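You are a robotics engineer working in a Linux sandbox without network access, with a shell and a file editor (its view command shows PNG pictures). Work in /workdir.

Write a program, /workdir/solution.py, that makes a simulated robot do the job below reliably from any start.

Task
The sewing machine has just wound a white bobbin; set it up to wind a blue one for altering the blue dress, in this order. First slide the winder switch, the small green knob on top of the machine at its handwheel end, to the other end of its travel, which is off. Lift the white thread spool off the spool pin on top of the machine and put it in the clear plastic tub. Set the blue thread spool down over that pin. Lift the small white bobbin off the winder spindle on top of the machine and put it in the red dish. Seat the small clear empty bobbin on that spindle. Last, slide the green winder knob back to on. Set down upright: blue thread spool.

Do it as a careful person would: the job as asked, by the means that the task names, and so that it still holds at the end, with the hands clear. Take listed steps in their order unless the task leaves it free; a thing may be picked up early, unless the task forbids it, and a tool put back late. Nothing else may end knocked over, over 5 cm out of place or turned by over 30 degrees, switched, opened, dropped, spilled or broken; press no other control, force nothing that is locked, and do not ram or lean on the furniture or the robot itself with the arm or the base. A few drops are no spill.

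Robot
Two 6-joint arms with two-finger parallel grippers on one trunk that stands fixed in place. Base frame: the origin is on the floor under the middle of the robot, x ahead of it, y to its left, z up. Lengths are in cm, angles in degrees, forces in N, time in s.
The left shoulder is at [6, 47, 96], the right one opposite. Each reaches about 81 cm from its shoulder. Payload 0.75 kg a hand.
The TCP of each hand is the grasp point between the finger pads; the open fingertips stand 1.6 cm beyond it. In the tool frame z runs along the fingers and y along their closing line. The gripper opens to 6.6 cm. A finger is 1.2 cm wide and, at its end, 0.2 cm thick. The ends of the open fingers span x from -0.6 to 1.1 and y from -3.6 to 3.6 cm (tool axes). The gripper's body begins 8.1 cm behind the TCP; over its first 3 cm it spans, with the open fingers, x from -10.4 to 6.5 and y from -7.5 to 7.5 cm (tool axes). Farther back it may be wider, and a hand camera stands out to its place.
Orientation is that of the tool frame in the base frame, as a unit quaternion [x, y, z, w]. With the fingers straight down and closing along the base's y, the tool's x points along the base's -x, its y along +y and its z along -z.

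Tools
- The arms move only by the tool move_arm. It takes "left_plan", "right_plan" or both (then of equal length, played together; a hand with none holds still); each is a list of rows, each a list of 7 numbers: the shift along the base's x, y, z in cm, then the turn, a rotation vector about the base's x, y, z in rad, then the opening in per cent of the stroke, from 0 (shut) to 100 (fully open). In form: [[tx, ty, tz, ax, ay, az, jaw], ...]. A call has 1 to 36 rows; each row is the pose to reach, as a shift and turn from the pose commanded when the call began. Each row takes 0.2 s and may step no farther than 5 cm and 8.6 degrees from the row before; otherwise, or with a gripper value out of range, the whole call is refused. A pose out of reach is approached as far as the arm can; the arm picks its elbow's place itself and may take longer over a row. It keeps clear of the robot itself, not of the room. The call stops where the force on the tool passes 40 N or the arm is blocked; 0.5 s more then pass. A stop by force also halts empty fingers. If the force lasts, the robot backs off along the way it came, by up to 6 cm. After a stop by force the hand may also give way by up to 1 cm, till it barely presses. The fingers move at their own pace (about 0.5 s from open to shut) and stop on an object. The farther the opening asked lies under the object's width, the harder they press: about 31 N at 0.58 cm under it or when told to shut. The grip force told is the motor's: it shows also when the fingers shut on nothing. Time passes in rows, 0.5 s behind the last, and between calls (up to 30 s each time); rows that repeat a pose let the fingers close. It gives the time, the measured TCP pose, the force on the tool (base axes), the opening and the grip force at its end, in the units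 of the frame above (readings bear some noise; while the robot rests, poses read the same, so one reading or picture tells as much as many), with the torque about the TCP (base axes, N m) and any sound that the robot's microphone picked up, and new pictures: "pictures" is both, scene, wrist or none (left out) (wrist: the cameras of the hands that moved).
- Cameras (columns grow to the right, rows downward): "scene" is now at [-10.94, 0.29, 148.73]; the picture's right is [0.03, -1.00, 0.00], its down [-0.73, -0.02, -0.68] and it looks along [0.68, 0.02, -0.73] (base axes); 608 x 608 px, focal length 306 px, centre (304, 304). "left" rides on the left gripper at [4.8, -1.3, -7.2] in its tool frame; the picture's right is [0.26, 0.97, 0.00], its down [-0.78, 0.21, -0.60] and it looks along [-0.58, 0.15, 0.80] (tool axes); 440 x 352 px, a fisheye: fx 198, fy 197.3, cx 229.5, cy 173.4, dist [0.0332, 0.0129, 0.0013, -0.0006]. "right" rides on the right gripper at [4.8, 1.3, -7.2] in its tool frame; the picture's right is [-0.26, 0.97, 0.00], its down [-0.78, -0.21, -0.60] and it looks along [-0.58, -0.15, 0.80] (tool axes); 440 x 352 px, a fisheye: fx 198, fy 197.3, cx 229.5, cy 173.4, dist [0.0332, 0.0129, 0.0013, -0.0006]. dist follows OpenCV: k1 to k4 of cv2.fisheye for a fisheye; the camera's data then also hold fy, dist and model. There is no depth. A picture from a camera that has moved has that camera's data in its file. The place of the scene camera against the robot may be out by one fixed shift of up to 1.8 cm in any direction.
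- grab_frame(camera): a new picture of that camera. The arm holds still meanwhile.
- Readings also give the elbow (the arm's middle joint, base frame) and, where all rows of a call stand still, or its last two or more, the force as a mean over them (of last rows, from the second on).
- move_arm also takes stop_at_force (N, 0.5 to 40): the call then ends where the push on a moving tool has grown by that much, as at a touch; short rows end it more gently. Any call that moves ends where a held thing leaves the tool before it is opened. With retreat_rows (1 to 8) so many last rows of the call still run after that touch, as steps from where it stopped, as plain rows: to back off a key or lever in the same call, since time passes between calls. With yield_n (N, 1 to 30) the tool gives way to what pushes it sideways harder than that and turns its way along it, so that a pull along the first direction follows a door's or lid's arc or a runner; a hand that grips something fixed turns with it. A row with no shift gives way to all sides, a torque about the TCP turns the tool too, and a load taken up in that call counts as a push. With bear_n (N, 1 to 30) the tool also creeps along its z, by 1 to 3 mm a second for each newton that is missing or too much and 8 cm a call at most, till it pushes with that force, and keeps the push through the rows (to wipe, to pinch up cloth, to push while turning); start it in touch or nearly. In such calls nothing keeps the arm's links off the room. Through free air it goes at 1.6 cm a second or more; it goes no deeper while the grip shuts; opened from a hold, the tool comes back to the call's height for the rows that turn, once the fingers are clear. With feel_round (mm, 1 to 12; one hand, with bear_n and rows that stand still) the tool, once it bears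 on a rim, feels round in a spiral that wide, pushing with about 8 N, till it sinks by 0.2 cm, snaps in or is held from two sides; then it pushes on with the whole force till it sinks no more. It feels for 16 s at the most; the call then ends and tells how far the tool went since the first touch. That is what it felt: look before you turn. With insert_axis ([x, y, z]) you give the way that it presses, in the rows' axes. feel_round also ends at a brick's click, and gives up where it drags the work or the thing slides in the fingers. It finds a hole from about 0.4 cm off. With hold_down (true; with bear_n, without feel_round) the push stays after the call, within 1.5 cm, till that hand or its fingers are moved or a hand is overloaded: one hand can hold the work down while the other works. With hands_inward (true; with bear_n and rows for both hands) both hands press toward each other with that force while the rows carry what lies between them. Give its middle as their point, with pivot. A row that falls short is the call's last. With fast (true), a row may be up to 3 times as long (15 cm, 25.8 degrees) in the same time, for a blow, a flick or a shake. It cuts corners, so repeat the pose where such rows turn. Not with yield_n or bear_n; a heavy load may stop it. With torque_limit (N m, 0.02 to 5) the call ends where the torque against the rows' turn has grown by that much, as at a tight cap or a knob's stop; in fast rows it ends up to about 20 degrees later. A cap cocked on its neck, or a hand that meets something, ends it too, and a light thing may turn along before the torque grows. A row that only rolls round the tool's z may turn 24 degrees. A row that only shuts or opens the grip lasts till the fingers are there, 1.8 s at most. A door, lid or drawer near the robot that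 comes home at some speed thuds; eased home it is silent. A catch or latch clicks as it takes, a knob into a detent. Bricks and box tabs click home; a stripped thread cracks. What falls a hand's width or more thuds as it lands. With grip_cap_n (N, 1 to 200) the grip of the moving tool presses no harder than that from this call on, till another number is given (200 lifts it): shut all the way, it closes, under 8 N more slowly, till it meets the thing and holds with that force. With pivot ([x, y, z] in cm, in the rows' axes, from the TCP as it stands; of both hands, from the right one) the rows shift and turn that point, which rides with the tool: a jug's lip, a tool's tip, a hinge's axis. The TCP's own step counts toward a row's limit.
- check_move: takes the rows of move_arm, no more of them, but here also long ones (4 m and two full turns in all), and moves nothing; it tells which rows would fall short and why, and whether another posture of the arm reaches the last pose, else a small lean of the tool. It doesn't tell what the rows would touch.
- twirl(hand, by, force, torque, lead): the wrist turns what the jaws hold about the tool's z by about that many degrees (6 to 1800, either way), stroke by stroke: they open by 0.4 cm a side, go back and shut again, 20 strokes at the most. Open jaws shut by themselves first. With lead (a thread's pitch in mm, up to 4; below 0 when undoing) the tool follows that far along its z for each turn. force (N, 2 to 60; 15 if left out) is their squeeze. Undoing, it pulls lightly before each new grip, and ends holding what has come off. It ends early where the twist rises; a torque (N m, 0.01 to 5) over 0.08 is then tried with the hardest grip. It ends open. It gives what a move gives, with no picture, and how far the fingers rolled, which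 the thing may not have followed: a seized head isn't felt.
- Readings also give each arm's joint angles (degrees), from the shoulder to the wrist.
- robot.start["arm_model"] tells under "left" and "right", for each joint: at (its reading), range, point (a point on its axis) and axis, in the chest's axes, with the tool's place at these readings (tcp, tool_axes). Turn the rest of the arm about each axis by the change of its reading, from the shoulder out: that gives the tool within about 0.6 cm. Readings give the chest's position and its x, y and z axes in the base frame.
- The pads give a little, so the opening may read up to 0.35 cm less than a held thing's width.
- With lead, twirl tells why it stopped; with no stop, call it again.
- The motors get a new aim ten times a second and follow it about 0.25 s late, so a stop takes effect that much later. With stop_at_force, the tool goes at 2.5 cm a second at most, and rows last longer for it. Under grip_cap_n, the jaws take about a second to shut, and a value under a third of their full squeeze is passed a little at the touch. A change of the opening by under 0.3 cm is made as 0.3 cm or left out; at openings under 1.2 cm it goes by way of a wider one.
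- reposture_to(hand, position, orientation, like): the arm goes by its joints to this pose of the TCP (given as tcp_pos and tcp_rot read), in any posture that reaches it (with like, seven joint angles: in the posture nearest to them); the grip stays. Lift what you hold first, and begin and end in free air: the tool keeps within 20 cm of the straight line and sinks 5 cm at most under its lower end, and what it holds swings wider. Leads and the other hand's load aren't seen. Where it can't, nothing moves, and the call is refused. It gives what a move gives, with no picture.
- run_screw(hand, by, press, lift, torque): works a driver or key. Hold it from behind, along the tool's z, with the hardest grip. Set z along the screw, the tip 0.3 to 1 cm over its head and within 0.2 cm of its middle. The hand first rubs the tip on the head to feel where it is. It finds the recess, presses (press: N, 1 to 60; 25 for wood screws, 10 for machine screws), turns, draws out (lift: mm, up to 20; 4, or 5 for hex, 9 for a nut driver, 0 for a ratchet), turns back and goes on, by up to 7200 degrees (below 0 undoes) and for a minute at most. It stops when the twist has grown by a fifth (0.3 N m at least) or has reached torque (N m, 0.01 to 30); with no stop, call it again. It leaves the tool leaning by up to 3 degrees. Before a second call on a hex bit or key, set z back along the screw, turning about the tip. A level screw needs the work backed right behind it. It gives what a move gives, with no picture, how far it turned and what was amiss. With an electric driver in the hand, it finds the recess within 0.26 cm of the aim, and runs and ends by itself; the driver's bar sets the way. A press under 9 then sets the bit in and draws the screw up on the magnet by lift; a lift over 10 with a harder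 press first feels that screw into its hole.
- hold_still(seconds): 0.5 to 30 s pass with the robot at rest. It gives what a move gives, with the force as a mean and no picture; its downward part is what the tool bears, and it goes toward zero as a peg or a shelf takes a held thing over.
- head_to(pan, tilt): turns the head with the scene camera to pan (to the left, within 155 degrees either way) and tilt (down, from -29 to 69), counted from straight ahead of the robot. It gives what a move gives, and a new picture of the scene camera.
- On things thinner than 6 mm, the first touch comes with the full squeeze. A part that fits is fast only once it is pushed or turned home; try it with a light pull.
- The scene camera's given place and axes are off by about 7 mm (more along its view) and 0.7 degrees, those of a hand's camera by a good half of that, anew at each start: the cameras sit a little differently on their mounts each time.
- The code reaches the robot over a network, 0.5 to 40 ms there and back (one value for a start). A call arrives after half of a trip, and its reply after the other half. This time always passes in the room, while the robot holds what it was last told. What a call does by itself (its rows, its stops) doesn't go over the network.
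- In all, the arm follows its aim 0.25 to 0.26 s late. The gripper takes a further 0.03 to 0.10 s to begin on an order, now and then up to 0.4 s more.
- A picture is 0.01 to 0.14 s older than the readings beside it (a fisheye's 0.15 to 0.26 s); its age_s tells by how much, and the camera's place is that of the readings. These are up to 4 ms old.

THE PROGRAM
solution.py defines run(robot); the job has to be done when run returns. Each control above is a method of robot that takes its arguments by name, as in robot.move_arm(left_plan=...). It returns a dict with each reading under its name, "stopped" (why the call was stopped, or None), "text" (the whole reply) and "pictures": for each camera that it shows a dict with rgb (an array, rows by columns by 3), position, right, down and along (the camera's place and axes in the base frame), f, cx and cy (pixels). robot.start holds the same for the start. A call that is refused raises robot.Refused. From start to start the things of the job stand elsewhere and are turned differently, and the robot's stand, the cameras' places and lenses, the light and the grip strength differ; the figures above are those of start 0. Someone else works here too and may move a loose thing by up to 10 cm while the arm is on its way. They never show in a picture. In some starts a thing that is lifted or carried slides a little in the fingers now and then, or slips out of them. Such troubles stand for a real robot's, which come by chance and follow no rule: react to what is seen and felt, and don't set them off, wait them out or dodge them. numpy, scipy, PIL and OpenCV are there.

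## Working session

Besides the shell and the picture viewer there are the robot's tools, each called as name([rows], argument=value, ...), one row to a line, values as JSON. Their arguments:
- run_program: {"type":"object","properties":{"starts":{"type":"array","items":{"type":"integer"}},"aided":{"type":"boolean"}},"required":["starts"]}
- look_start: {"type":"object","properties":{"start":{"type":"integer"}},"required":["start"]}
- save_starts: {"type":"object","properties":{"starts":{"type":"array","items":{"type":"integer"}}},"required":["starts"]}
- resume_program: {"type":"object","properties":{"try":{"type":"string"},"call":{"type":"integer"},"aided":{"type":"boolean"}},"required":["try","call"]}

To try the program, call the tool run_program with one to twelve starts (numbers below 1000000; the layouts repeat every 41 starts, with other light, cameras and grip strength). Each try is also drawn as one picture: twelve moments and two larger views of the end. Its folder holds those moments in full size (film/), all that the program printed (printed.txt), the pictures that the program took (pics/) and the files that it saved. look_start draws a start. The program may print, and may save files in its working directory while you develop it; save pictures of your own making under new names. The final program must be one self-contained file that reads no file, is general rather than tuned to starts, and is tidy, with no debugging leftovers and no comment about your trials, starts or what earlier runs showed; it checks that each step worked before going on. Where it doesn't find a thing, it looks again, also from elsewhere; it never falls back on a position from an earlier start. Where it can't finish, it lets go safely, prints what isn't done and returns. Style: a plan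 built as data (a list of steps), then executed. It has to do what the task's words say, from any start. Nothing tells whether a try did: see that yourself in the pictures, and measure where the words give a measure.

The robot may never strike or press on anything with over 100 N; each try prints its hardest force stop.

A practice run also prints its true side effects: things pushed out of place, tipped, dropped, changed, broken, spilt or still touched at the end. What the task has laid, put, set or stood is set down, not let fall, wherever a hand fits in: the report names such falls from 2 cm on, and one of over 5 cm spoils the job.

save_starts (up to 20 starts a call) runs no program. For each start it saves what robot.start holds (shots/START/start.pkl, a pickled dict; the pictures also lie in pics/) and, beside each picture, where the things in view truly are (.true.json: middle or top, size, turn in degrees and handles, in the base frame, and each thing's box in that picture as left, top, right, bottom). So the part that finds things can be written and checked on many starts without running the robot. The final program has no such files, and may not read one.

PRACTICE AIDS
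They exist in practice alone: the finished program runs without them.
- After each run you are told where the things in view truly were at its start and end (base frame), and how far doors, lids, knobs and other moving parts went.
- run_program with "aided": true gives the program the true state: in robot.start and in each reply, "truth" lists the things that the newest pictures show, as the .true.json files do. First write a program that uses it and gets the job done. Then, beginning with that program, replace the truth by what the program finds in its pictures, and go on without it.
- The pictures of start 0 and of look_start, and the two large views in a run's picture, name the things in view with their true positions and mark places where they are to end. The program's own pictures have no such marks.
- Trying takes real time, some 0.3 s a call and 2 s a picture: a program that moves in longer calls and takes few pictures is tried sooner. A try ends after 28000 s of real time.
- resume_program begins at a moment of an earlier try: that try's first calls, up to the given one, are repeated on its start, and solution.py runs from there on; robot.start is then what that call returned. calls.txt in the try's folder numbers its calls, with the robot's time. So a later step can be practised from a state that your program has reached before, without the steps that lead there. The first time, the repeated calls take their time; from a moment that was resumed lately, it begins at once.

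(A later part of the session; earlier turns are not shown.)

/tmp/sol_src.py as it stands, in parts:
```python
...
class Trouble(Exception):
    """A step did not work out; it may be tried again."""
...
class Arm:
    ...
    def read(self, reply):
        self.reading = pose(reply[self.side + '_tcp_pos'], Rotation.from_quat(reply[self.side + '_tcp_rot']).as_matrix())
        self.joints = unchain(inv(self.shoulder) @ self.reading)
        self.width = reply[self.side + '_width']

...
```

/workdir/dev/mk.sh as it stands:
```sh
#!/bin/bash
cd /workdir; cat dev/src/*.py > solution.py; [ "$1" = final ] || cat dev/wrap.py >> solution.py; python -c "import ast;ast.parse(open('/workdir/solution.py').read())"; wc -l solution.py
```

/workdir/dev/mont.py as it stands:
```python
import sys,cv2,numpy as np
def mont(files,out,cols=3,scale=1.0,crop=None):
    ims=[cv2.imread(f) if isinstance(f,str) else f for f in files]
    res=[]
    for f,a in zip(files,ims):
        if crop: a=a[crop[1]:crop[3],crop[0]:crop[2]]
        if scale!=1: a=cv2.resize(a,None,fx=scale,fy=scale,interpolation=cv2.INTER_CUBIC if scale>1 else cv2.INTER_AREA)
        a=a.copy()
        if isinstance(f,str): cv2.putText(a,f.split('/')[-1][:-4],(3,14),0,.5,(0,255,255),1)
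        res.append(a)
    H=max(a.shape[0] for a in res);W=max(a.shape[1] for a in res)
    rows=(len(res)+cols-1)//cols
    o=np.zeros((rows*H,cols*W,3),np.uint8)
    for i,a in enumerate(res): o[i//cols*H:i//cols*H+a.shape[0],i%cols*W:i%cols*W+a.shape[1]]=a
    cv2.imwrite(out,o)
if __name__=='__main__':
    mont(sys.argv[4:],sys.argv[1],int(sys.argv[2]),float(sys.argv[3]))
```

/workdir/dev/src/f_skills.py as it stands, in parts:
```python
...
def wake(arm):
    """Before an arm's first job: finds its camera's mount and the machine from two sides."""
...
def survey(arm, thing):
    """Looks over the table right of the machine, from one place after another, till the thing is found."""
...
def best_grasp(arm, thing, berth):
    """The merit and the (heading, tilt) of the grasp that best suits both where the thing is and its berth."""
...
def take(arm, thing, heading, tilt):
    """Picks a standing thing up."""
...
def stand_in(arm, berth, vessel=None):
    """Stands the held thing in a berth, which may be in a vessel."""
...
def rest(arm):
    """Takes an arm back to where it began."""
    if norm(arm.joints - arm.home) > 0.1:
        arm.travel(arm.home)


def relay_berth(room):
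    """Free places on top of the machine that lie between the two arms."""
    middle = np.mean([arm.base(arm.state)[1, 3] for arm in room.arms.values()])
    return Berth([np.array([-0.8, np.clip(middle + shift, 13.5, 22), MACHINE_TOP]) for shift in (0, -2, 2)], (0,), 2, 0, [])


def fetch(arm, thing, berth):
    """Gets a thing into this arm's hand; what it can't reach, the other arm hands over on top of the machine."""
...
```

```bash
cd /workdir; cat dev/src/e_room.py dev/src/f_skills.py
```

```text
# ---------------------------------------------------------------- the room

# `pad` is the point between the fingers (tool frame) that goes to the thing's axis at `grip` above its foot.
Kind = namedtuple('Kind', 'radius height pad grip opening tilts')
SPOOL = Kind(1.4, 4.2, np.array([0.25, 0, 0.9]), 3.0, 4.4, range(30, 61, 5))
BOBBIN = Kind(1.025, 1.2, np.array([0.5, 0, 1.55]), 0.35, 3.6, range(20, 56, 5))
KNOB_KIND = Kind(0.8, 1.35, np.array([0.4, 0, 1.4]), 0.55, 3.4, range(15, 56, 5))

TABLE_HEIGHT = 76.0
RIGHT_OF_MACHINE = ((-18, 18), (-44, -4))
LEFT_OF_MACHINE = ((-18, 18), (38, 90))


class Thing:
    """A loose thing.  Its pose is that of its foot: in the tool frame while held, and None while not known."""

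    def __init__(self, name, parts, kind=None, peg=None):
        self.name, self.parts, self.kind = name, parts, kind
        self.pose = pose(peg.seat) if peg else None
        self.peg = peg
        self.hull = np.vstack([part.points[::4] for part in parts])

    @property
    def on_machine(self):
        return self.pose is not None and self.pose[2, 3] > MACHINE_TOP - 3


class Boxes:
    """Obstacles, each as (pose, low corner, high corner, whether things are stood on it)."""

    def __init__(self, entries):
        frames, lows, highs, bearing = (np.array(column) for column in zip(*entries))
        self.into, self.middles, self.halves = inv(frames), (lows + highs) / 2, (highs - lows) / 2
        self.bearing = np.nonzero(bearing)[0]

    def gaps(self, points):
        local = points @ np.swapaxes(self.into[:, :3, :3], 1, 2) + (self.into[:, :3, 3] - self.middles)[:, None]
        out = np.abs(local) - self.halves[:, None]
        return (norm(np.maximum(out, 0), axis=2) + np.minimum(out.max(2), 0)).T


class Room:
    """What is known of the machine, the things and the arms."""

    def __init__(self, robot):
        self.robot, self.switch, self.arms = robot, None, {}
        self.things = {thing.name: thing for thing in (
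            Thing('white spool', WHITE_SPOOL, SPOOL, PIN),
            Thing('blue spool', BLUE_SPOOL, SPOOL),
            Thing('white bobbin', WHITE_BOBBIN, BOBBIN, SPINDLE),
            Thing('clear bobbin', CLEAR_BOBBIN, BOBBIN),
            Thing('tub', TUB),
            Thing('dish', DISH))}
        self.stand = None

    def landmarks(self):
        if self.switch:
            return MACHINE + [Part('green', KNOB[0].points + SWITCH[self.switch])]
        return MACHINE + [Part(None, np.vstack([KNOB[0].points + end for end in SWITCH.values()]))]

    def boxes(self, skip=()):
        """The obstacles, without the things and pegs to skip."""
        here, base = np.eye(4), inv(pose(self.stand[:3], about_z(self.stand[3])))
        entries = [(here, (-18, -47, -5), (60, 130, 0), True),
                   (here, (-100, -70, -80), (100, -49, 100), False),
                   (base, (-40, -57, 0), (14, 57, 91.5), False)]
        for part in self.landmarks():
            low, high = part.points.min(0), part.points.max(0)
            if not any(norm(part.middle[:2] - spot[:2]) < 0.8 and low[2] > 28 for spot in skip if isinstance(spot, np.ndarray)):
                entries.append((here, low, high, high[2] > 27.5 and high[2] < 28.5))
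        held = [arm.load for arm in self.arms.values()]
        for thing in self.things.values():
            if thing.pose is None or thing in held or any(thing is other for other in skip):
                continue
            low, high = thing.hull.min(0), thing.hull.max(0)
            if thing.name == 'tub':
                for axis, side in product((0, 1), (-1, 1)):
                    wall = np.array([low, high])
                    wall[:, axis] = np.sort(side * (high[axis] - np.array([0, 0.3])))
                    entries.append((thing.pose, *wall, False))
            else:
                entries.append((thing.pose, low, high, thing.name == 'dish'))
        return Boxes(entries)


# ---------------------------------------------------------------- finding things

HEADINGS = range(-120, 161, 10)


def scene_views(room):
    """Scene pictures: the first as the head stands, further ones from other angles."""
    yield View(room.robot.grab_frame(camera='scene')['pictures']['scene'])
    for pan, tilt in ((-20, 45), (-50, 45), (20, 45), (0, 35)):
        yield View(room.robot.head_to(pan=pan, tilt=tilt)['pictures']['scene'])


def best_fit(view, parts, ground, candidates, cov, backdrop):
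    fits = [view.fit(parts, ground @ spot, cov, backdrop) for _, spot in candidates]
    return max(fits, key=lambda fit: fit.share * min(fit.count / 20, 1), default=Fit(None, cov, 0, 0))


def find_machine(room):
    for view in scene_views(room):
        ground = inv(view.camera) @ pose((0, 0, TABLE_HEIGHT))
        candidates = view.scan(MACHINE, ground, ((20, 80), (-100, 50)), range(-70, 71, 10), 1.8, 5, backdrop='any')
        fit = best_fit(view, MACHINE, ground, candidates[:8], doubt((0.7, 0.7, 5), (1.5, 1.5, 1)), 'any')
        if fit.share > 0.42 and fit.count > 100:
            machine = view.camera @ fit.pose
            room.stand = np.r_[machine[:2, 3], TABLE_HEIGHT, rotvec(machine)[2]]
            room.scene_ground = machine
            room.arms = {side: Arm(room, side) for side in SHOULDERS}
            return
    raise Trouble('the sewing machine is not to be seen')


def find_tub(room):
    for view in scene_views(room):
        ground = inv(view.camera) @ room.scene_ground
        ground = view.fit(MACHINE, ground, doubt(1, 1)).pose
        candidates = view.scan(TUB, ground, LEFT_OF_MACHINE, range(0, 180, 15), 0.8, 2)
        fit = best_fit(view, TUB, ground, candidates[:4], doubt((0, 0, 8), (0.7, 0.7, 0.05)), 'dark')
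        if fit.share > 0.75:
            room.things['tub'].pose = inv(ground) @ fit.pose
            return
    raise Trouble('the tub is not to be seen')


def rank(arm, options, width, skip=()):
    """The merit and the result of the best of some (dislike, tool poses, result)."""
    boxes, best = arm.room.boxes(skip), (-np.inf, None)
    for dislike, tools, result in sorted(options, key=lambda option: option[0]):
        if 1 - dislike <= best[0]:
            break
        ease = arm.ease(tools, width, boxes)
        if ease >= 0 and ease - dislike > best[0]:
            best = ease - dislike, result
    return best


def choose(arm, options, width, skip=()):
    result = rank(arm, options, width, skip)[1]
    if result is None:
        raise Trouble(f'the {arm.side} hand has no room there')
    return result


def bearing(arm, place):
    """The heading from the arm's shoulder to a place."""
    away = place - arm.base(arm.state)[:3, 3]
    return np.arctan2(away[1], away[0]) / DEG


def wake(arm):
    """Before an arm's first job: finds its camera's mount and the machine from two sides."""
    if arm.mount is not None:
        return
    places = ((-7, -10, 37), (-9, -17, 36), (-12, -4, 38)) if arm.side == 'right' else ((-8, 22, 37), (-11, 27, 37), (-14, 30, 37))
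    arm.grip(STROKE, rows=1)
    for place, (turn, tilt) in product(places, ((10, 42), (-15, 50))):
        options = [(abs(heading - bearing(arm, place) - turn) / 100 + abs(lean - tilt) / 50,
                    [pose(place, pointing(heading, lean))], pose(place, pointing(heading, lean)))
                   for heading, lean in product(HEADINGS, (35, 42, 50, 58))]
        try:
            arm.travel(arm.joints_for(choose(arm, options, STROKE)))
            if arm.look():
                return
        except Trouble:
            pass
    arm.mount = None
    raise Trouble(f'the {arm.side} hand does not see the machine')


def sight(arm, thing, turn, shift, rise):
    """Fits a standing thing near its known pose in the arm's last picture; tells whether it is there."""
    ground = arm.ground(arm.state)
    backdrop = 'any' if thing.on_machine or not thing.kind else 'dark'
    others = [(arm.load.parts, inv(arm.mount) @ arm.load.pose)] if arm.load else []
    others += [(MACHINE[:10], ground)]
    fit = arm.view.fit(thing.parts, ground @ thing.pose, doubt((0, 0, turn), (shift, shift, rise)), backdrop, others)
    if fit.share < 0.55 or fit.count < 15:
        return False
    thing.pose = inv(ground) @ fit.pose
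    return True


def spot_things(arm):
    """Searches the arm's last picture for the things on the table right of the machine."""
    room, view, ground = arm.room, arm.view, arm.ground(arm.state)
    for name, yaws, step in (('dish', range(0, 180, 20), 0.6), ('blue spool', [0], 0.25), ('clear bobbin', [0], 0.2)):
        thing = room.things[name]
        if thing is arm.load or thing.on_machine:
            continue
        candidates = view.scan(thing.parts, ground, RIGHT_OF_MACHINE, yaws, step, 2)
        boxes = room.boxes([thing])
        candidates = [entry for entry in candidates[:10] if boxes.gaps(entry[1][None, :3, 3] + UP)[0].min() > 0.5]
        fit = best_fit(view, thing.parts, ground, candidates[:4],
                       doubt((0, 0, 10 if len(yaws) > 1 else 0), (0.3, 0.3, 0.05)), 'dark')
        if fit.share > 0.7 and fit.count >= 15:
            thing.pose = inv(ground) @ fit.pose


def survey(arm, thing):
    """Looks over the table right of the machine, from one place after another, till the thing is found."""
    thing.pose = None
    for place in ((-5, -22, 24), (2, -19, 18), (-10, -16, 20), (0, -30, 18), (-12, -4, 34), (8, -24, 20)):
        options = [(abs(heading - 60) / 100 + tilt / 40, [pose(place, pointing(heading, tilt))], pose(place, pointing(heading, tilt)))
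                   for heading, tilt in product(HEADINGS, (-10, 0, 10, 20, 30))]
        try:
            arm.travel(arm.joints_for(choose(arm, options, max(arm.width, arm.opening))))
        except Dropped:
            raise
        except Trouble:
            continue
        arm.look()
        spot_things(arm)
        if thing.pose is not None:
            return
    raise Trouble(f'the {thing.name} is not to be seen')


# ---------------------------------------------------------------- handling

# Where a thing is to stand: places to choose from, how far it may lean, and how high the hand comes and goes.
Berth = namedtuple('Berth', 'places leans hover rise skip')


def grasp(kind, place, heading, tilt):
    """The tool pose that holds an upright thing with its foot at this place."""
    turn = pointing(heading, tilt)
    return pose(place + UP * kind.grip - turn @ kind.pad, turn)


def holding(kind, held, place, heading, lean=0):
    """The tool pose at which a thing, held at pose `held`, stands at a place and leans by so many degrees."""
    foot = place + UP * kind.radius * abs(np.sin(lean * DEG))
    return pose(foot, about_z(heading * DEG) @ about_y(lean * DEG)) @ inv(held)


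def ways_to(arm, berth, kind, held):
    """The ways to stand a held thing in a berth, as options to choose from."""
    options = []
    for (index, place), heading, lean in product(enumerate(berth.places), HEADINGS, berth.leans):
        tool = holding(kind, held, place, heading, lean)
        options.append((0.03 * index + abs(lean) / 60 + abs(heading - bearing(arm, place)) / 400,
                        [raised(tool, berth.hover), tool, backed(raised(tool, berth.rise), 3)], (place, heading, lean)))
    return options


def lift_for(thing):
    return thing.peg.tip - thing.peg.seat[2] + 1.2 if thing.peg else 1.5


def best_grasp(arm, thing, berth):
    """The merit and the (heading, tilt) of the grasp that best suits both where the thing is and its berth."""
    kind, place, options = thing.kind, thing.pose[:3, 3], []
    for tilt in kind.tilts:
        held = inv(grasp(kind, np.zeros(3), 0, tilt))
        merit = rank(arm, ways_to(arm, berth, kind, held), kind.opening, [thing, *berth.skip])[0]
        for heading in HEADINGS if merit > -np.inf else ():
            tool = grasp(kind, place, heading, tilt)
            options.append((1 - merit + tilt / 100 + abs(heading - bearing(arm, place)) / 400,
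                            [backed(tool, 5), tool, raised(tool, lift_for(thing))], (heading, tilt)))
    return rank(arm, options, kind.opening, [thing] + ([thing.peg.seat] if thing.peg else []))


def take(arm, thing, heading, tilt):
    """Picks a standing thing up."""
    kind, peg = thing.kind, thing.peg
    arm.opening = kind.opening
    arm.travel(arm.joints_for(backed(grasp(kind, thing.pose[:3, 3], heading, tilt), 5)))
    thing.pose = pose(thing.pose[:3, 3], about_z(heading * DEG))
    for distance, shift in ((2, 0.7), (0, 0.3), (0, 0.1)):
        arm.look()
        if not sight(arm, thing, 0, 0.05 if peg else shift, 0.03 if thing.on_machine else 0.15) and not peg:
            arm.slide(backed(arm.tool, 3))
            thing.pose = None
            raise Trouble(f'the {thing.name} is no longer where it was')
        target = backed(grasp(kind, thing.pose[:3, 3], heading, tilt), distance)
        arm.settle(target, 0.12 + 0.1 * distance, kind.height / 10 + 0.2 * distance)
    arm.grip(2 * kind.radius + 0.5, rows=2)
    arm.grip(0, rows=5)
    if abs(arm.width - 2 * kind.radius) > 0.6:
        arm.grip(kind.opening)
        arm.slide(backed(arm.tool, 5))
        raise Trouble(f'the fingers did not close on the {thing.name}')
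    lift = lift_for(thing)
    thing.pose, thing.peg, arm.load = inv(arm.tool) @ thing.pose, None, thing
    thing.pose[1, 3] -= carried(thing.pose, UP * kind.grip)[1]
    arm.slide(raised(arm.tool, lift), pace=0.6, free=not peg)
    arm.look()


def foot(arm):
    return (arm.tool @ arm.load.pose)[:3, 3]


def lower(arm, target, depth):
    """Lowers the tool to a pose and `depth` beyond; gives how far above that it was held up."""
    arm.slide(raised(target, -depth), pace=0.35, free=False)
    return arm.tool[2, 3] - target[2, 3] + depth


def let_go(arm, rise=0.0):
    """Takes the pressure off, opens the fingers and draws back."""
    thing, standing = arm.load, arm.tool @ arm.load.pose
    arm.follow([arm.joints], free=False)
    arm.load = None
    thing.pose = pose(standing[:3, 3], about_z(np.arctan2(standing[1, 0], standing[0, 0])))
    arm.grip(2 * thing.kind.radius + 0.4, rows=3)
    arm.grip(thing.kind.opening, rows=2)
    if rise:
        arm.slide(raised(arm.tool, rise))
    arm.slide(backed(arm.tool, 3))


def stand_in(arm, berth, vessel=None):
    """Stands the held thing in a berth, which may be in a vessel."""
    thing = arm.load
    place, heading, lean = choose(arm, ways_to(arm, berth, thing.kind, thing.pose), thing.kind.opening)
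    arm.travel(arm.joints_for(raised(holding(thing.kind, thing.pose, place, heading, lean), berth.hover)))
    arm.look()
    if vessel:
        before = vessel.pose[:3, 3]
        if not sight(arm, vessel, 4, 0.7, 0.25):
            vessel.pose = None
            raise Trouble(f'the {vessel.name} is no longer where it was')
        place = place + vessel.pose[:3, 3] - before
    target = holding(thing.kind, thing.pose, place, heading, lean)
    arm.settle(raised(target, 0.8), 0.2, 0.3)
    for depth in (0.3, 0.6, 0.9, 1.2):
        if lower(arm, target, depth) > 0.25:
            break
    arm.look()
    let_go(arm, berth.rise)
    arm.look()
    if not sight(arm, thing, 0, 0.4, 0.2):
        print('not seen', thing.name)


def peg_berth(peg):
    return Berth([peg.seat], (0,), peg.tip - peg.seat[2] + 1.5, 0, [peg.seat])


def thread_onto(arm, peg):
    """Lowers the held thing over a peg down to its seat, and lets go."""
    thing, berth, length = arm.load, peg_berth(peg), peg.tip - peg.seat[2]
    _, heading, _ = choose(arm, ways_to(arm, berth, thing.kind, thing.pose), thing.kind.opening, berth.skip)

    def over(place, height):
        return raised(holding(thing.kind, thing.pose, place, heading), height)

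    arm.travel(arm.joints_for(over(peg.seat, berth.hover)))
    for forward, left in ((0, 0), (0, 0), (0, 0), (0.07, 0), (-0.07, 0), (0, 0.06), (0, -0.06), (0.14, 0), (-0.14, 0), (0.2, 0), (-0.2, 0)):
        aim = peg.seat + about_z(heading * DEG) @ (forward, left, 0)
        for height in (0.6, 0.35, 0.35):
            arm.look()
            miss = foot(arm) - aim - UP * length
            if norm(miss[:2]) < 0.06 and miss[2] < 0.6:
                break
            arm.settle(over(aim, length + height), 0.05, 0.2)
        lower(arm, over(aim, length), 0.8)
        arm.look()
        if foot(arm)[2] < peg.tip - 0.4:
            break
        arm.slide(raised(arm.tool, peg.tip + 0.4 - foot(arm)[2]))
    else:
        raise Trouble(f'the {thing.name} does not go onto its peg')
    for depth in (0.3, 1.0, 2.0):
        lower(arm, over(peg.seat, 0), depth)
        arm.look()
        if foot(arm)[2] < peg.seat[2] + 0.08:
            break
    let_go(arm)
    thing.peg = peg
    arm.look()
    if not sight(arm, thing, 0, 0.15, 0.3):
        raise Trouble(f'the {thing.name} is not seen on its peg')


def rest(arm):
    """Takes an arm back to where it began."""
    if norm(arm.joints - arm.home) > 0.1:
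        arm.travel(arm.home)


def relay_berth(room):
    """Free places on top of the machine that lie between the two arms."""
    middle = np.mean([arm.base(arm.state)[1, 3] for arm in room.arms.values()])
    return Berth([np.array([-0.8, np.clip(middle + shift, 13.5, 22), MACHINE_TOP]) for shift in (0, -2, 2)], (0,), 2, 0, [])


def fetch(arm, thing, berth):
    """Gets a thing into this arm's hand; what it can't reach, the other arm hands over on top of the machine."""
    room = arm.room
    other = room.arms['left' if arm.side == 'right' else 'right']
    if arm.load is thing:
        return
    if thing.pose is None:
        survey(room.arms['right'], thing)
    if other.load is thing or best_grasp(arm, thing, berth)[1] is None:
        if other.load is not thing:
            pick(other, thing, relay_berth(room))
        stand_in(other, relay_berth(room))
    rest(other)
    pick(arm, thing, berth)


def pick(arm, thing, berth):
    wake(arm)
    way = best_grasp(arm, thing, berth)[1]
    if way is None:
        raise Trouble(f'the {arm.side} hand has no room at the {thing.name}')
    take(arm, thing, *way)


# ---------------------------------------------------------------- the steps

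def read_switch(arm):
    """Where along its slot the winder knob stands."""
    arm.look()
    ground, middle = arm.ground(arm.state), (SWITCH['on'] + SWITCH['off']) / 2
    fit = arm.view.fit(KNOB, ground @ pose(middle), doubt(0, (0.7, 0.03, 0.03)))
    if fit.share < 0.5:
        raise Trouble('the winder knob is not to be seen')
    return (inv(ground) @ fit.pose)[:3, 3]


def set_switch(room, to):
    arm, end, kind = room.arms['right'], SWITCH[to], KNOB_KIND
    wake(arm)
    options = []
    for heading, tilt in product(range(60, 101, 10), kind.tilts):
        tools = [grasp(kind, place, heading, tilt) for place in SWITCH.values()]
        options.append((abs(heading - 90) / 40 + tilt / 150, tools + [backed(tools[0], 4)], (heading, tilt)))
    heading, tilt = choose(arm, options, kind.opening, list(SWITCH.values()))
    arm.opening, room.switch = kind.opening, None
    arm.travel(arm.joints_for(backed(grasp(kind, (SWITCH['on'] + SWITCH['off']) / 2, heading, tilt), 4)))
    for extra in (0.4, 1.0, 1.8, 2.5):
        knob = read_switch(arm)
        if abs(knob[0] - end[0]) < 0.08:
            room.switch = to
            return
        arm.settle(backed(grasp(kind, knob, heading, tilt), 1.5), 0.2, 0.5)
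        arm.settle(grasp(kind, knob, heading, tilt), 0.15, 0.2)
        arm.grip(1.3)
        way = np.sign(end[0] - knob[0])
        arm.slide(grasp(kind, end + (way * extra, 0, 0), heading, tilt), pace=0.3, free=False)
        arm.follow([arm.joints], free=False)
        arm.grip(kind.opening)
        arm.slide(backed(arm.tool, 3))
    raise Trouble(f'the winder knob does not stay at {to}')


def vessel_berth(vessel):
    if vessel.name == 'tub':
        spots = [(0, 0), (1.5, 0), (-1.5, 0), (0, 0.8), (0, -0.8), (3, 0), (-3, 0)]
        return Berth([carried(vessel.pose, (x, y, 0.3)) for x, y in spots], (0, 7, 14, 20), 7, 4, [])
    return Berth([carried(vessel.pose, (0, 0, 2.2))], (0,), 6, 1, [])


def put_in(room, name, vessel):
    thing, vessel = room.things[name], room.things[vessel]
    if vessel.pose is None:
        find_tub(room) if vessel.name == 'tub' else survey(room.arms['right'], vessel)
    arm = min(room.arms.values(), key=lambda arm: norm(arm.base(arm.state)[:2, 3] - vessel.pose[:2, 3]))
    fetch(arm, thing, vessel_berth(vessel))
    stand_in(arm, vessel_berth(vessel), vessel)


def put_on(room, name, peg):
    arm, thing = room.arms['right'], room.things[name]
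    if arm.load is not thing:
        survey(arm, thing)
    fetch(arm, thing, peg_berth(peg))
    thread_onto(arm, peg)


def clear_hands(room):
    for arm in room.arms.values():
        rest(arm)


PLAN = [
    ('find the sewing machine', find_machine, {}),
    ('slide the winder switch to off', set_switch, {'to': 'off'}),
    ('put the white spool in the tub', put_in, {'name': 'white spool', 'vessel': 'tub'}),
    ('set the blue spool on the pin', put_on, {'name': 'blue spool', 'peg': PIN}),
    ('put the white bobbin in the dish', put_in, {'name': 'white bobbin', 'vessel': 'dish'}),
    ('seat the clear bobbin on the spindle', put_on, {'name': 'clear bobbin', 'peg': SPINDLE}),
    ('slide the winder switch to on', set_switch, {'to': 'on'}),
    ('take the hands clear', clear_hands, {}),
]


def run(robot):
    room = Room(robot)
    for index, (what, step, arguments) in enumerate(PLAN):
        for _ in range(2):
            try:
                step(room, **arguments)
                break
            except Trouble as trouble:
                reason = trouble
        else:
            print('not done:', what, '-', reason)
            return
```

View /workdir/start0/pics/000_scene.png

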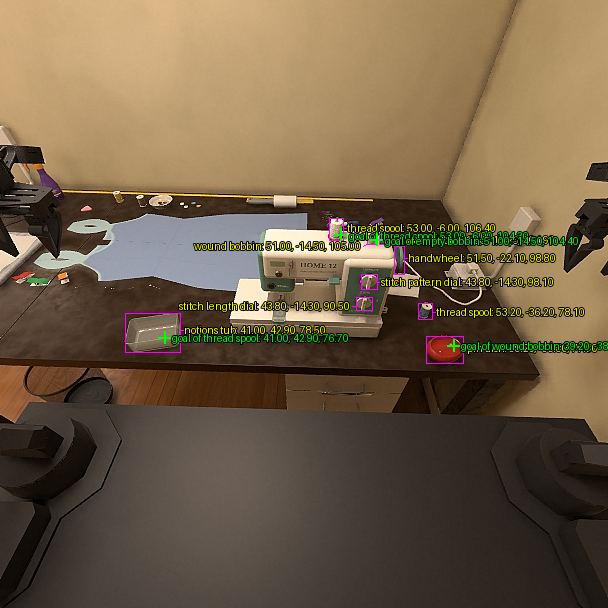

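```bash
cd /workdir/dev; cat mock.py lib.py rv.py; cat ../shots/4/pics/*scene.true.json | head -c 2500
```

```text
import sys; sys.path.insert(0,'/workdir/dev')
import lib
from lib import *
G=lib.__dict__
class Mock:
    class Refused(Exception): pass
    def __init__(s,st):
        s.start=st; s.cmd={h:pose(st[h+'_tcp_pos'],Rotation.from_quat(st[h+'_tcp_rot']).as_matrix()) for h in SHOULDERS}; s.r=dict(st); s.t=0; s.minq=9; s.n=0
    def move_arm(s,pictures='none',**k):
        h='left' if 'left_plan' in k else 'right'; rows=np.array(k[h+'_plan']); c=s.cmd[h]; last=c; s.n+=1
        assert len(rows)<=36
        for r in rows:
            T=pose(c[:3,3]+r[:3],Rotation.from_rotvec(r[3:6]).as_matrix()@c[:3,:3])
            assert norm(T[:3,3]-last[:3,3])<5 and norm(rotvec(T@inv(last)))<8.6*DEG; last=T
        s.cmd[h]=T; s.t+=.2*len(rows)+.5
        a=s.room.arms[h]; q=unchain(inv(a.shoulder)@T); q=q+Lag().expected(q,np.zeros(6)); T=a.shoulder@chain(q)[0]
        w=rows[-1,6]*.066
        if w<.1: w=2*s.want.kind.radius
        s.r.update({h+'_tcp_pos':T[:3,3],h+'_tcp_rot':Rotation.from_matrix(T[:3,:3]).as_quat(),h+'_width':w,'stopped':None}); return dict(s.r)
def trial(s,edit=None,verbose=False):
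    T=truth(s); M=mpose(T); rob=Mock(shot(s)); place={}
    for t in T:
        if 'centre' in t and t['centre'][2]<82: place[{'notions tub':'tub','thread spool':'blue spool','pin dish':'dish','empty bobbin':'clear bobbin'}[t['name']]]=inv(M)@pose((*t['centre'][:2],76),about_z(t['yaw']*DEG))
    place.setdefault('clear bobbin',pose((0,-11,0)))
    if edit: M=edit(M,place)
    notes=[]
    def find_machine(room):
        rob.room=room; room.stand=np.r_[M[:3,3],rotvec(M)[2]]; room.arms={h:Arm(room,h) for h in SHOULDERS}
    def look(a): a.mount=np.eye(4); return True
    def spot(a,*x,**k):
        for n in ('blue spool','dish','clear bobbin'):
            t=a.room.things[n]
            if t is not a.load and not t.on_machine: t.pose=place[n].copy()
    def find_tub(room): room.things['tub'].pose=place['tub']
    st=[0]
    def read_switch(a):
        st[0]+=1; return SWITCH[['on','off','off','on'][(st[0]-1)%4]]
    def take(a,t,*x,**k): rob.want=t; notes.append(f'{a.side[0]}take{x}'.replace(' ','')); return O['take'](a,t,*x,**k)
    def choose(a,o,w,skip=()):
        r=O['choose'](a,o,w,skip); f=sys._getframe(1).f_code.co_name
        e=[a.ease(t,w,a.room.boxes(skip)) for d,t,res in o if res is r][0]
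        if f not in('wake','survey'): notes.append(f"{a.side[0]}{f[:4]}{tuple(x for x in r if np.isscalar(x)) if isinstance(r,tuple) else r}{e:.1f}".replace(' ',''))
        return r
    Arm.look=look; Lag.learn=lambda *a:None
    G.update(spot_things=spot,find_tub=find_tub,read_switch=read_switch,sight=lambda *a,**k:True,take=take,choose=choose)
    PLAN[0]=(PLAN[0][0],find_machine,{})
    t0=time.time(); run(rob); print(s,M[:2,3],'t%.0f n%d cpu%.0f'%(rob.t,rob.n,time.time()-t0),' '.join(notes),flush=True)
O=dict(G)
if __name__=='__main__':
    for s in map(int,sys.argv[1:]): trial(s)
import glob,sys,types
def source(): return ''.join(open(f).read() for f in sorted(glob.glob('/workdir/dev/src/*.py')))
exec(compile(source(),'/tmp/sol_src.py','exec')); open('/tmp/sol_src.py','w').write(source())
import pickle,json,time
from mont import mont
np.set_printoptions(suppress=True,linewidth=200,precision=2)
def shot(s): return pickle.load(open(f'/workdir/shots/{s}/start.pkl','rb'))
def truth(s):
    T=[]
    for c in('scene','right','left'): T+=json.load(open(f'/workdir/shots/{s}/pics/000_{c}.true.json'))['things']
    return T
def mpose(T):
    w=[t for t in T if t['name']=='bobbin winder'][0]
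    return pose([w['top'][0],w['top'][1],76.],about_z((w['yaw']+90)*DEG))
def overlay(v,parts,frame,backdrop='any',others=(),sc=2,im=None):
    if im is None:
        im=v.lens['rgb'][:,:,::-1].copy(); m=v.clear==0; im[m]=im[m]*.75+np.array([30,0,0])
        im=cv2.resize(im,None,fx=sc,fy=sc,interpolation=cv2.INTER_CUBIC)
    o=v.outline(parts,frame,backdrop,3,others)
    if len(o.points):
        u,n=v.trace(o,frame); k=v.shows(u)
        if k.any():
            off,q=v.edges(u[k],n[k],o.cues[k],2)
            for p,a,b in zip(u[k],off,q):
                cv2.circle(im,tuple(int(x) for x in (p+.5)*sc),1,(0,255,0) if b>0 and abs(a)<1.2 else (0,0,255) if b>0 else (255,0,255),-1)
    return im
"""rv.py run fit-numbers... : overlays of logged fits.  options: z=zoom (crop round the outline), c=cols, raw=1"""
import sys; sys.path.insert(0,'/workdir/dev')
from lib import *
def unpk(P):
    if isinstance(P,tuple): return (MACHINE+[Part(P[2],P[3])])[:P[1]] if P[1]>len(MACHINE) else MACHINE[:P[1]]
    return [Part(c,p) for c,p in P]
def load(run):
    import glob
    return pickle.load(open(sorted(glob.glob(f'/workdir/runs/*{run}/log.pkl'))[-1],'rb'))
def getfit(L,F,i):
    f=F[i]; v=View(L[f['call']][2]['pictures'][f['cam']]); v.clear=np.unpackbits(f['clear'])[:v.clear.size].reshape(v.clear.shape)
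    return v,unpk(f['parts']),f,[(unpk(p),T) for p,T in f['others']]
def draw(v,parts,T,backdrop,others,z=0,raw=0,label=''):
    sc=z or 1.5
    im=overlay(v,parts,T,backdrop,others,sc) if not raw else cv2.resize(np.ascontiguousarray(v.lens['rgb'][:,:,::-1]),None,fx=sc,fy=sc,interpolation=cv2.INTER_CUBIC)
    if z:
        c=v.project(carried(T,np.vstack([p.points for p in parts]).mean(0)))*sc; im=cv2.getRectSubPix(im,(400,400),tuple(map(float,c)))
    cv2.putText(im,label,(3,14),0,.5,(0,255,255),1); return im
if __name__=='__main__':
    L,F=load(sys.argv[1]); o=dict(a.split('=') for a in sys.argv[2:] if '=' in a); ims=[]
    for i in [int(a) for a in sys.argv[2:] if '=' not in a]:
        v,parts,f,others=getfit(L,F,i)
        ims.append(draw(v,parts,f['res'][0],f['backdrop'],others,int(o.get('z',0)),int(o.get('raw',0)),f"#{i} call{f['call']} {f['res'][2]:.2f}"))
    mont(ims,'/tmp/m.png',int(o.get('c',4 if 'z' in o else 3)),float(o.get('s',1)))
{"time_s": 0.0, "things": [{"name": "winder switch", "centre": [51.0, -17.2, 104.9], "handles": [[51.0, -17.2, 105.2]], "moves": "slides", "axis": [1.0, 0.0, 0.0], "now": 1.4, "shut_open": [0.0, 1.4], "box": [408, 269, 414, 277]}, {"name": "thread spool", "centre": [53.0, -6.0, 106.4], "size": [2.9, 2.8, 4.2], "yaw": -90.0, "tilt": 0, "foot_top_z": [104.3, 108.5], "box": [361, 250, 375, 269]}, {"name": "notions tub", "centre": [39.2, 59.2, 78.5], "size": [13.0, 9.0, 5.0], "yaw": -4.0, "tilt": 0, "foot_top_z": [76.0, 81.0], "box": [122, 315, 173, 357]}, {"name": "thread spool", "centre": [56.6, -39.6, 78.1], "size": [2.9, 2.8, 4.2], "yaw": -73.0, "tilt": 0, "foot_top_z": [76.0, 80.2], "box": [450, 328, 464, 343]}, {"name": "spool pin", "top": [53.0, -6.0, 104.3], "size": [3.2, 3.2], "yaw": -90.0}, {"name": "wound bobbin", "centre":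 [51.0, -14.5, 105.0], "size": [2.0, 2.0, 1.2], "yaw": -90.0, "tilt": 0, "foot_top_z": [104.4, 105.6], "box": [396, 268, 405, 276]}, {"name": "pin dish", "centre": [42.7, -39.4, 77.5], "size": [10.0, 8.0, 3.0], "yaw": -48.0, "tilt": 0, "foot_top_z": [76.0, 79.0], "box": [450, 358, 483, 386]}, {"name": "empty bobbin", "centre": [55.1, -34.6, 76.6], "size": [2.0, 2.0, 1.2], "yaw": 174.0, "tilt": 0, "foot_top_z": [76.0, 77.2], "box": [436, 336, 444, 343]}, {"name": "bobbin winder", "top": [51.0, -14.5, 104.4], "size": [2.2, 2.2], "yaw": -90.0}, {"name": "handwheel", "centre": [51.5, -22.1, 98.8], "handles": [[51.5, -22.5, 98.8]], "moves": "turns", "axis": [0.0, -1.0, 0.0], "pivot": [51.5, -20.7, 98.8], "now": -0.0, "shut_open": [0.0, 360.0], "box": [420, 279, 430, 305]}, {"name": "stitch pattern dial", "centre": [43.8, -14.3, 98.1], "handles": [[43.8, -14.3, 98.1]], "moves": "turns", "axis": [1.0, 0.0, 0.0], "pivot": [44.7, -14.3, 98.1], "now": 0.0, "shut_open": [0.0, 90.0], "box": [387, 304, 403, 318]}, {"name": "stitch length dial", "centre": [43.8, -14.3, 90.5], "handles": [[43.8, -14.3, 90.5]], "moves": "turns", "axis": [1.0, 0.0, 0.0], "pivot": [44.7, -14.3, 90.5], "now": 0.0, "shut_open": [0.0, 180.0], "box": [381, 324, 396, 336]}]}
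```

```bash
cd /workdir/dev; python - <<'E'
import re
p='src/f_skills.py'; s=open(p).read()
a=s.index('def fetch(arm, thing, berth):'); b=s.index('# ---------------------------------------------------------------- the steps')
s=s[:a]+'''def fetch(arm, thing, berth):
    """Gets a thing into this arm's hand; what it can't reach well, the other arm hands over on top of the machine."""
    room = arm.room
    other = room.arms['left' if arm.side == 'right' else 'right']
    if arm.load is thing:
        return
    if other.load is not thing:
        if thing.pose is None:
            survey(room.arms['right'], thing)
        merit, way = best_grasp(arm, thing, berth)
        if merit < 0 and thing.name == 'white spool':
            other_merit, other_way = best_grasp(other, thing, relay_berth(room))
            if other_merit > merit:
                pick(other, thing, other_way)
    if other.load is thing:
        stand_in(other, relay_berth(room))
        way = best_grasp(arm, thing, berth)[1]
    rest(other)
    pick(arm, thing, way)


def pick(arm, thing, way):
    if way is None:
        raise Trouble(f'the {arm.side} hand has no room at the {thing.name}')
    wake(arm)
    take(arm, thing, *way)


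'''+s[b:]
open(p,'w').write(s)
E
./mk.sh; cat >> /tmp/x.py <<'E'
E
sed -i 's/^    Arm.look=look/    def bg(a,t,b):\n        r=O["best_grasp"](a,t,b); notes.append(f"{a.side[0]}m{r[0]:.2f}"); return r\n    G["best_grasp"]=bg\n    Arm.look=look/' mock.py; (timeout 400 python mock.py 4 0 & timeout 400 python mock.py 15 2; wait)
```

```text
1335 solution.py
15 [ 40.  -67.5] t193 n87 cpu52 rset_(90,20)0.6 rm-0.18 lm-inf rtake(20,40) rstan(80,0)0.3 rm0.28 rtake(90,45) rthre(20,0)1.0 rm0.09 rtake(50,20) rstan(10,0)0.3 rm0.26 rtake(110,30) rthre(50,0)0.8 rset_(80,15)0.5
4 [ 51.  -14.5] t229 n108 cpu64 rset_(90,30)0.6 lm-1.28 rm0.49 rtake(40,50) rstan(50,0)1.0 lm0.16 ltake(-50,45) lstan(80,14)1.0 rm0.42 rtake(40,50) rthre(40,0)1.0 rm0.05 rtake(50,25) rstan(40,0)0.3 rm0.59 rtake(-20,25) rthre(50,0)0.8 rset_(80,25)0.5
2 [ 46.  -19.5] t228 n107 cpu96 rset_(90,20)0.6 lm-inf rm0.60 rtake(40,40) rstan(50,0)1.0 lm0.20 ltake(-50,40) lstan(-40,14)1.0 rm0.54 rtake(-20,35) rthre(40,0)1.0 rm0.14 rtake(50,20) rstan(30,0)0.3 rm0.63 rtake(70,20) rthre(50,0)0.8 rset_(80,15)0.5
0 [ 51.  -14.5] t231 n107 cpu122 rset_(90,30)0.6 lm-1.22 rm0.49 rtake(40,50) rstan(50,0)1.0 lm-0.04 ltake(-50,45) lstan(40,20)0.9 rm0.39 rtake(-30,50) rthre(40,0)1.0 rm0.04 rtake(50,25) rstan(-20,0)0.3 rm0.43 rtake(70,40) rthre(60,0)0.8 rset_(80,25)0.5
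```

run_program(starts=[4])

```text
start 4: the program ran to its end; ended at 408 s after 203 calls; force stops 0; side effects: none; picture: runs/007_start4/film.png
truly, at the start (base frame, cm): winder switch middle [51.0, -17.2, 104.9], slid to 1.4 (shut 0.0, open 1.4); thread spool middle [53.0, -6.0, 106.4], turned -90.0 degrees; notions tub middle [39.2, 59.2, 78.5], turned -4.0 degrees; thread spool middle [56.6, -39.6, 78.1], turned -73.0 degrees; spool pin top [53.0, -6.0, 104.3], turned -90.0 degrees; wound bobbin middle [51.0, -14.5, 105.0], turned -90.0 degrees; pin dish middle [42.7, -39.4, 77.5], turned -48.0 degrees; empty bobbin middle [55.1, -34.6, 76.6], turned 174.0 degrees; bobbin winder top [51.0, -14.5, 104.4], turned -90.0 degrees; handwheel middle [51.5, -22.1, 98.8], turned to -0.0 degrees (shut 0.0, open 360.0); stitch pattern dial middle [43.8, -14.3, 98.1], turned to 0.0 degrees (shut 0.0, open 90.0); stitch length dial middle [43.8, -14.3, 90.5], turned to 0.0 degrees (shut 0.0, open 180.0)
truly, at the end (base frame, cm): winder switch middle [51.0, -17.2, 104.9], slid to 1.4 (shut 0.0, open 1.4); thread spool middle [39.6, 59.4, 78.5], turned 40.0 degrees; notions tub middle [39.5, 59.3, 78.5], turned -4.0 degrees; thread spool middle [52.9, -6.1, 106.4], turned -70.0 degrees; spool pin top [53.0, -6.0, 104.3], turned -90.0 degrees; wound bobbin middle [42.9, -39.4, 79.0], turned -100.0 degrees; pin dish middle [42.7, -39.4, 77.5], turned -48.0 degrees; empty bobbin middle [51.0, -14.5, 105.0], turned 148.0 degrees; bobbin winder top [51.0, -14.5, 104.4], turned -90.0 degrees; handwheel middle [51.5, -22.1, 98.8], turned to -0.0 degrees (shut 0.0, open 360.0); stitch pattern dial middle [43.8, -14.3, 98.1], turned to 0.0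 degrees (shut 0.0, open 90.0); power switch middle [48.0, -21.1, 86.4], slid to -0.0 (shut 0.0, open 1.4); stitch length dial middle [43.8, -14.3, 90.5], turned to 0.0 degrees (shut 0.0, open 180.0)
truly, parts that move: winder switch slides from 0 (shut) to 14 (open) mm: 14 at the start, -0 to 14 on the way, 14 at the end; handwheel turns from 0 (shut) to 360 (open) degrees: -0 at the start, -0 to -0 on the way, -0 at the end; stitch pattern dial turns from 0 (shut) to 90 (open) degrees: 0 at the start, 0 to 0 on the way, 0 at the end; stitch length dial turns from 0 (shut) to 180 (open) degrees: 0 at the start, 0 to 0 on the way, 0 at the end; reverse lever slides from 0 (shut) to 12 (open) mm: -0 at the start, -0 to -0 on the way, -0 at the end; presser foot lever turns from 0 (shut) to 20 (open) degrees: 19.9 at the start, 19.6 to 19.9 on the way, 19.6 at the end; start button slides from 0 (shut) to 2 (open) mm: -0 at the start, -0 to -0 on the way, -0 at the end; power switch slides from 0 (shut) to 14 (open) mm: -0 at the start, -0 to -0 on the way, -0 at the end
calls 203 cpu 128 troubles []
```

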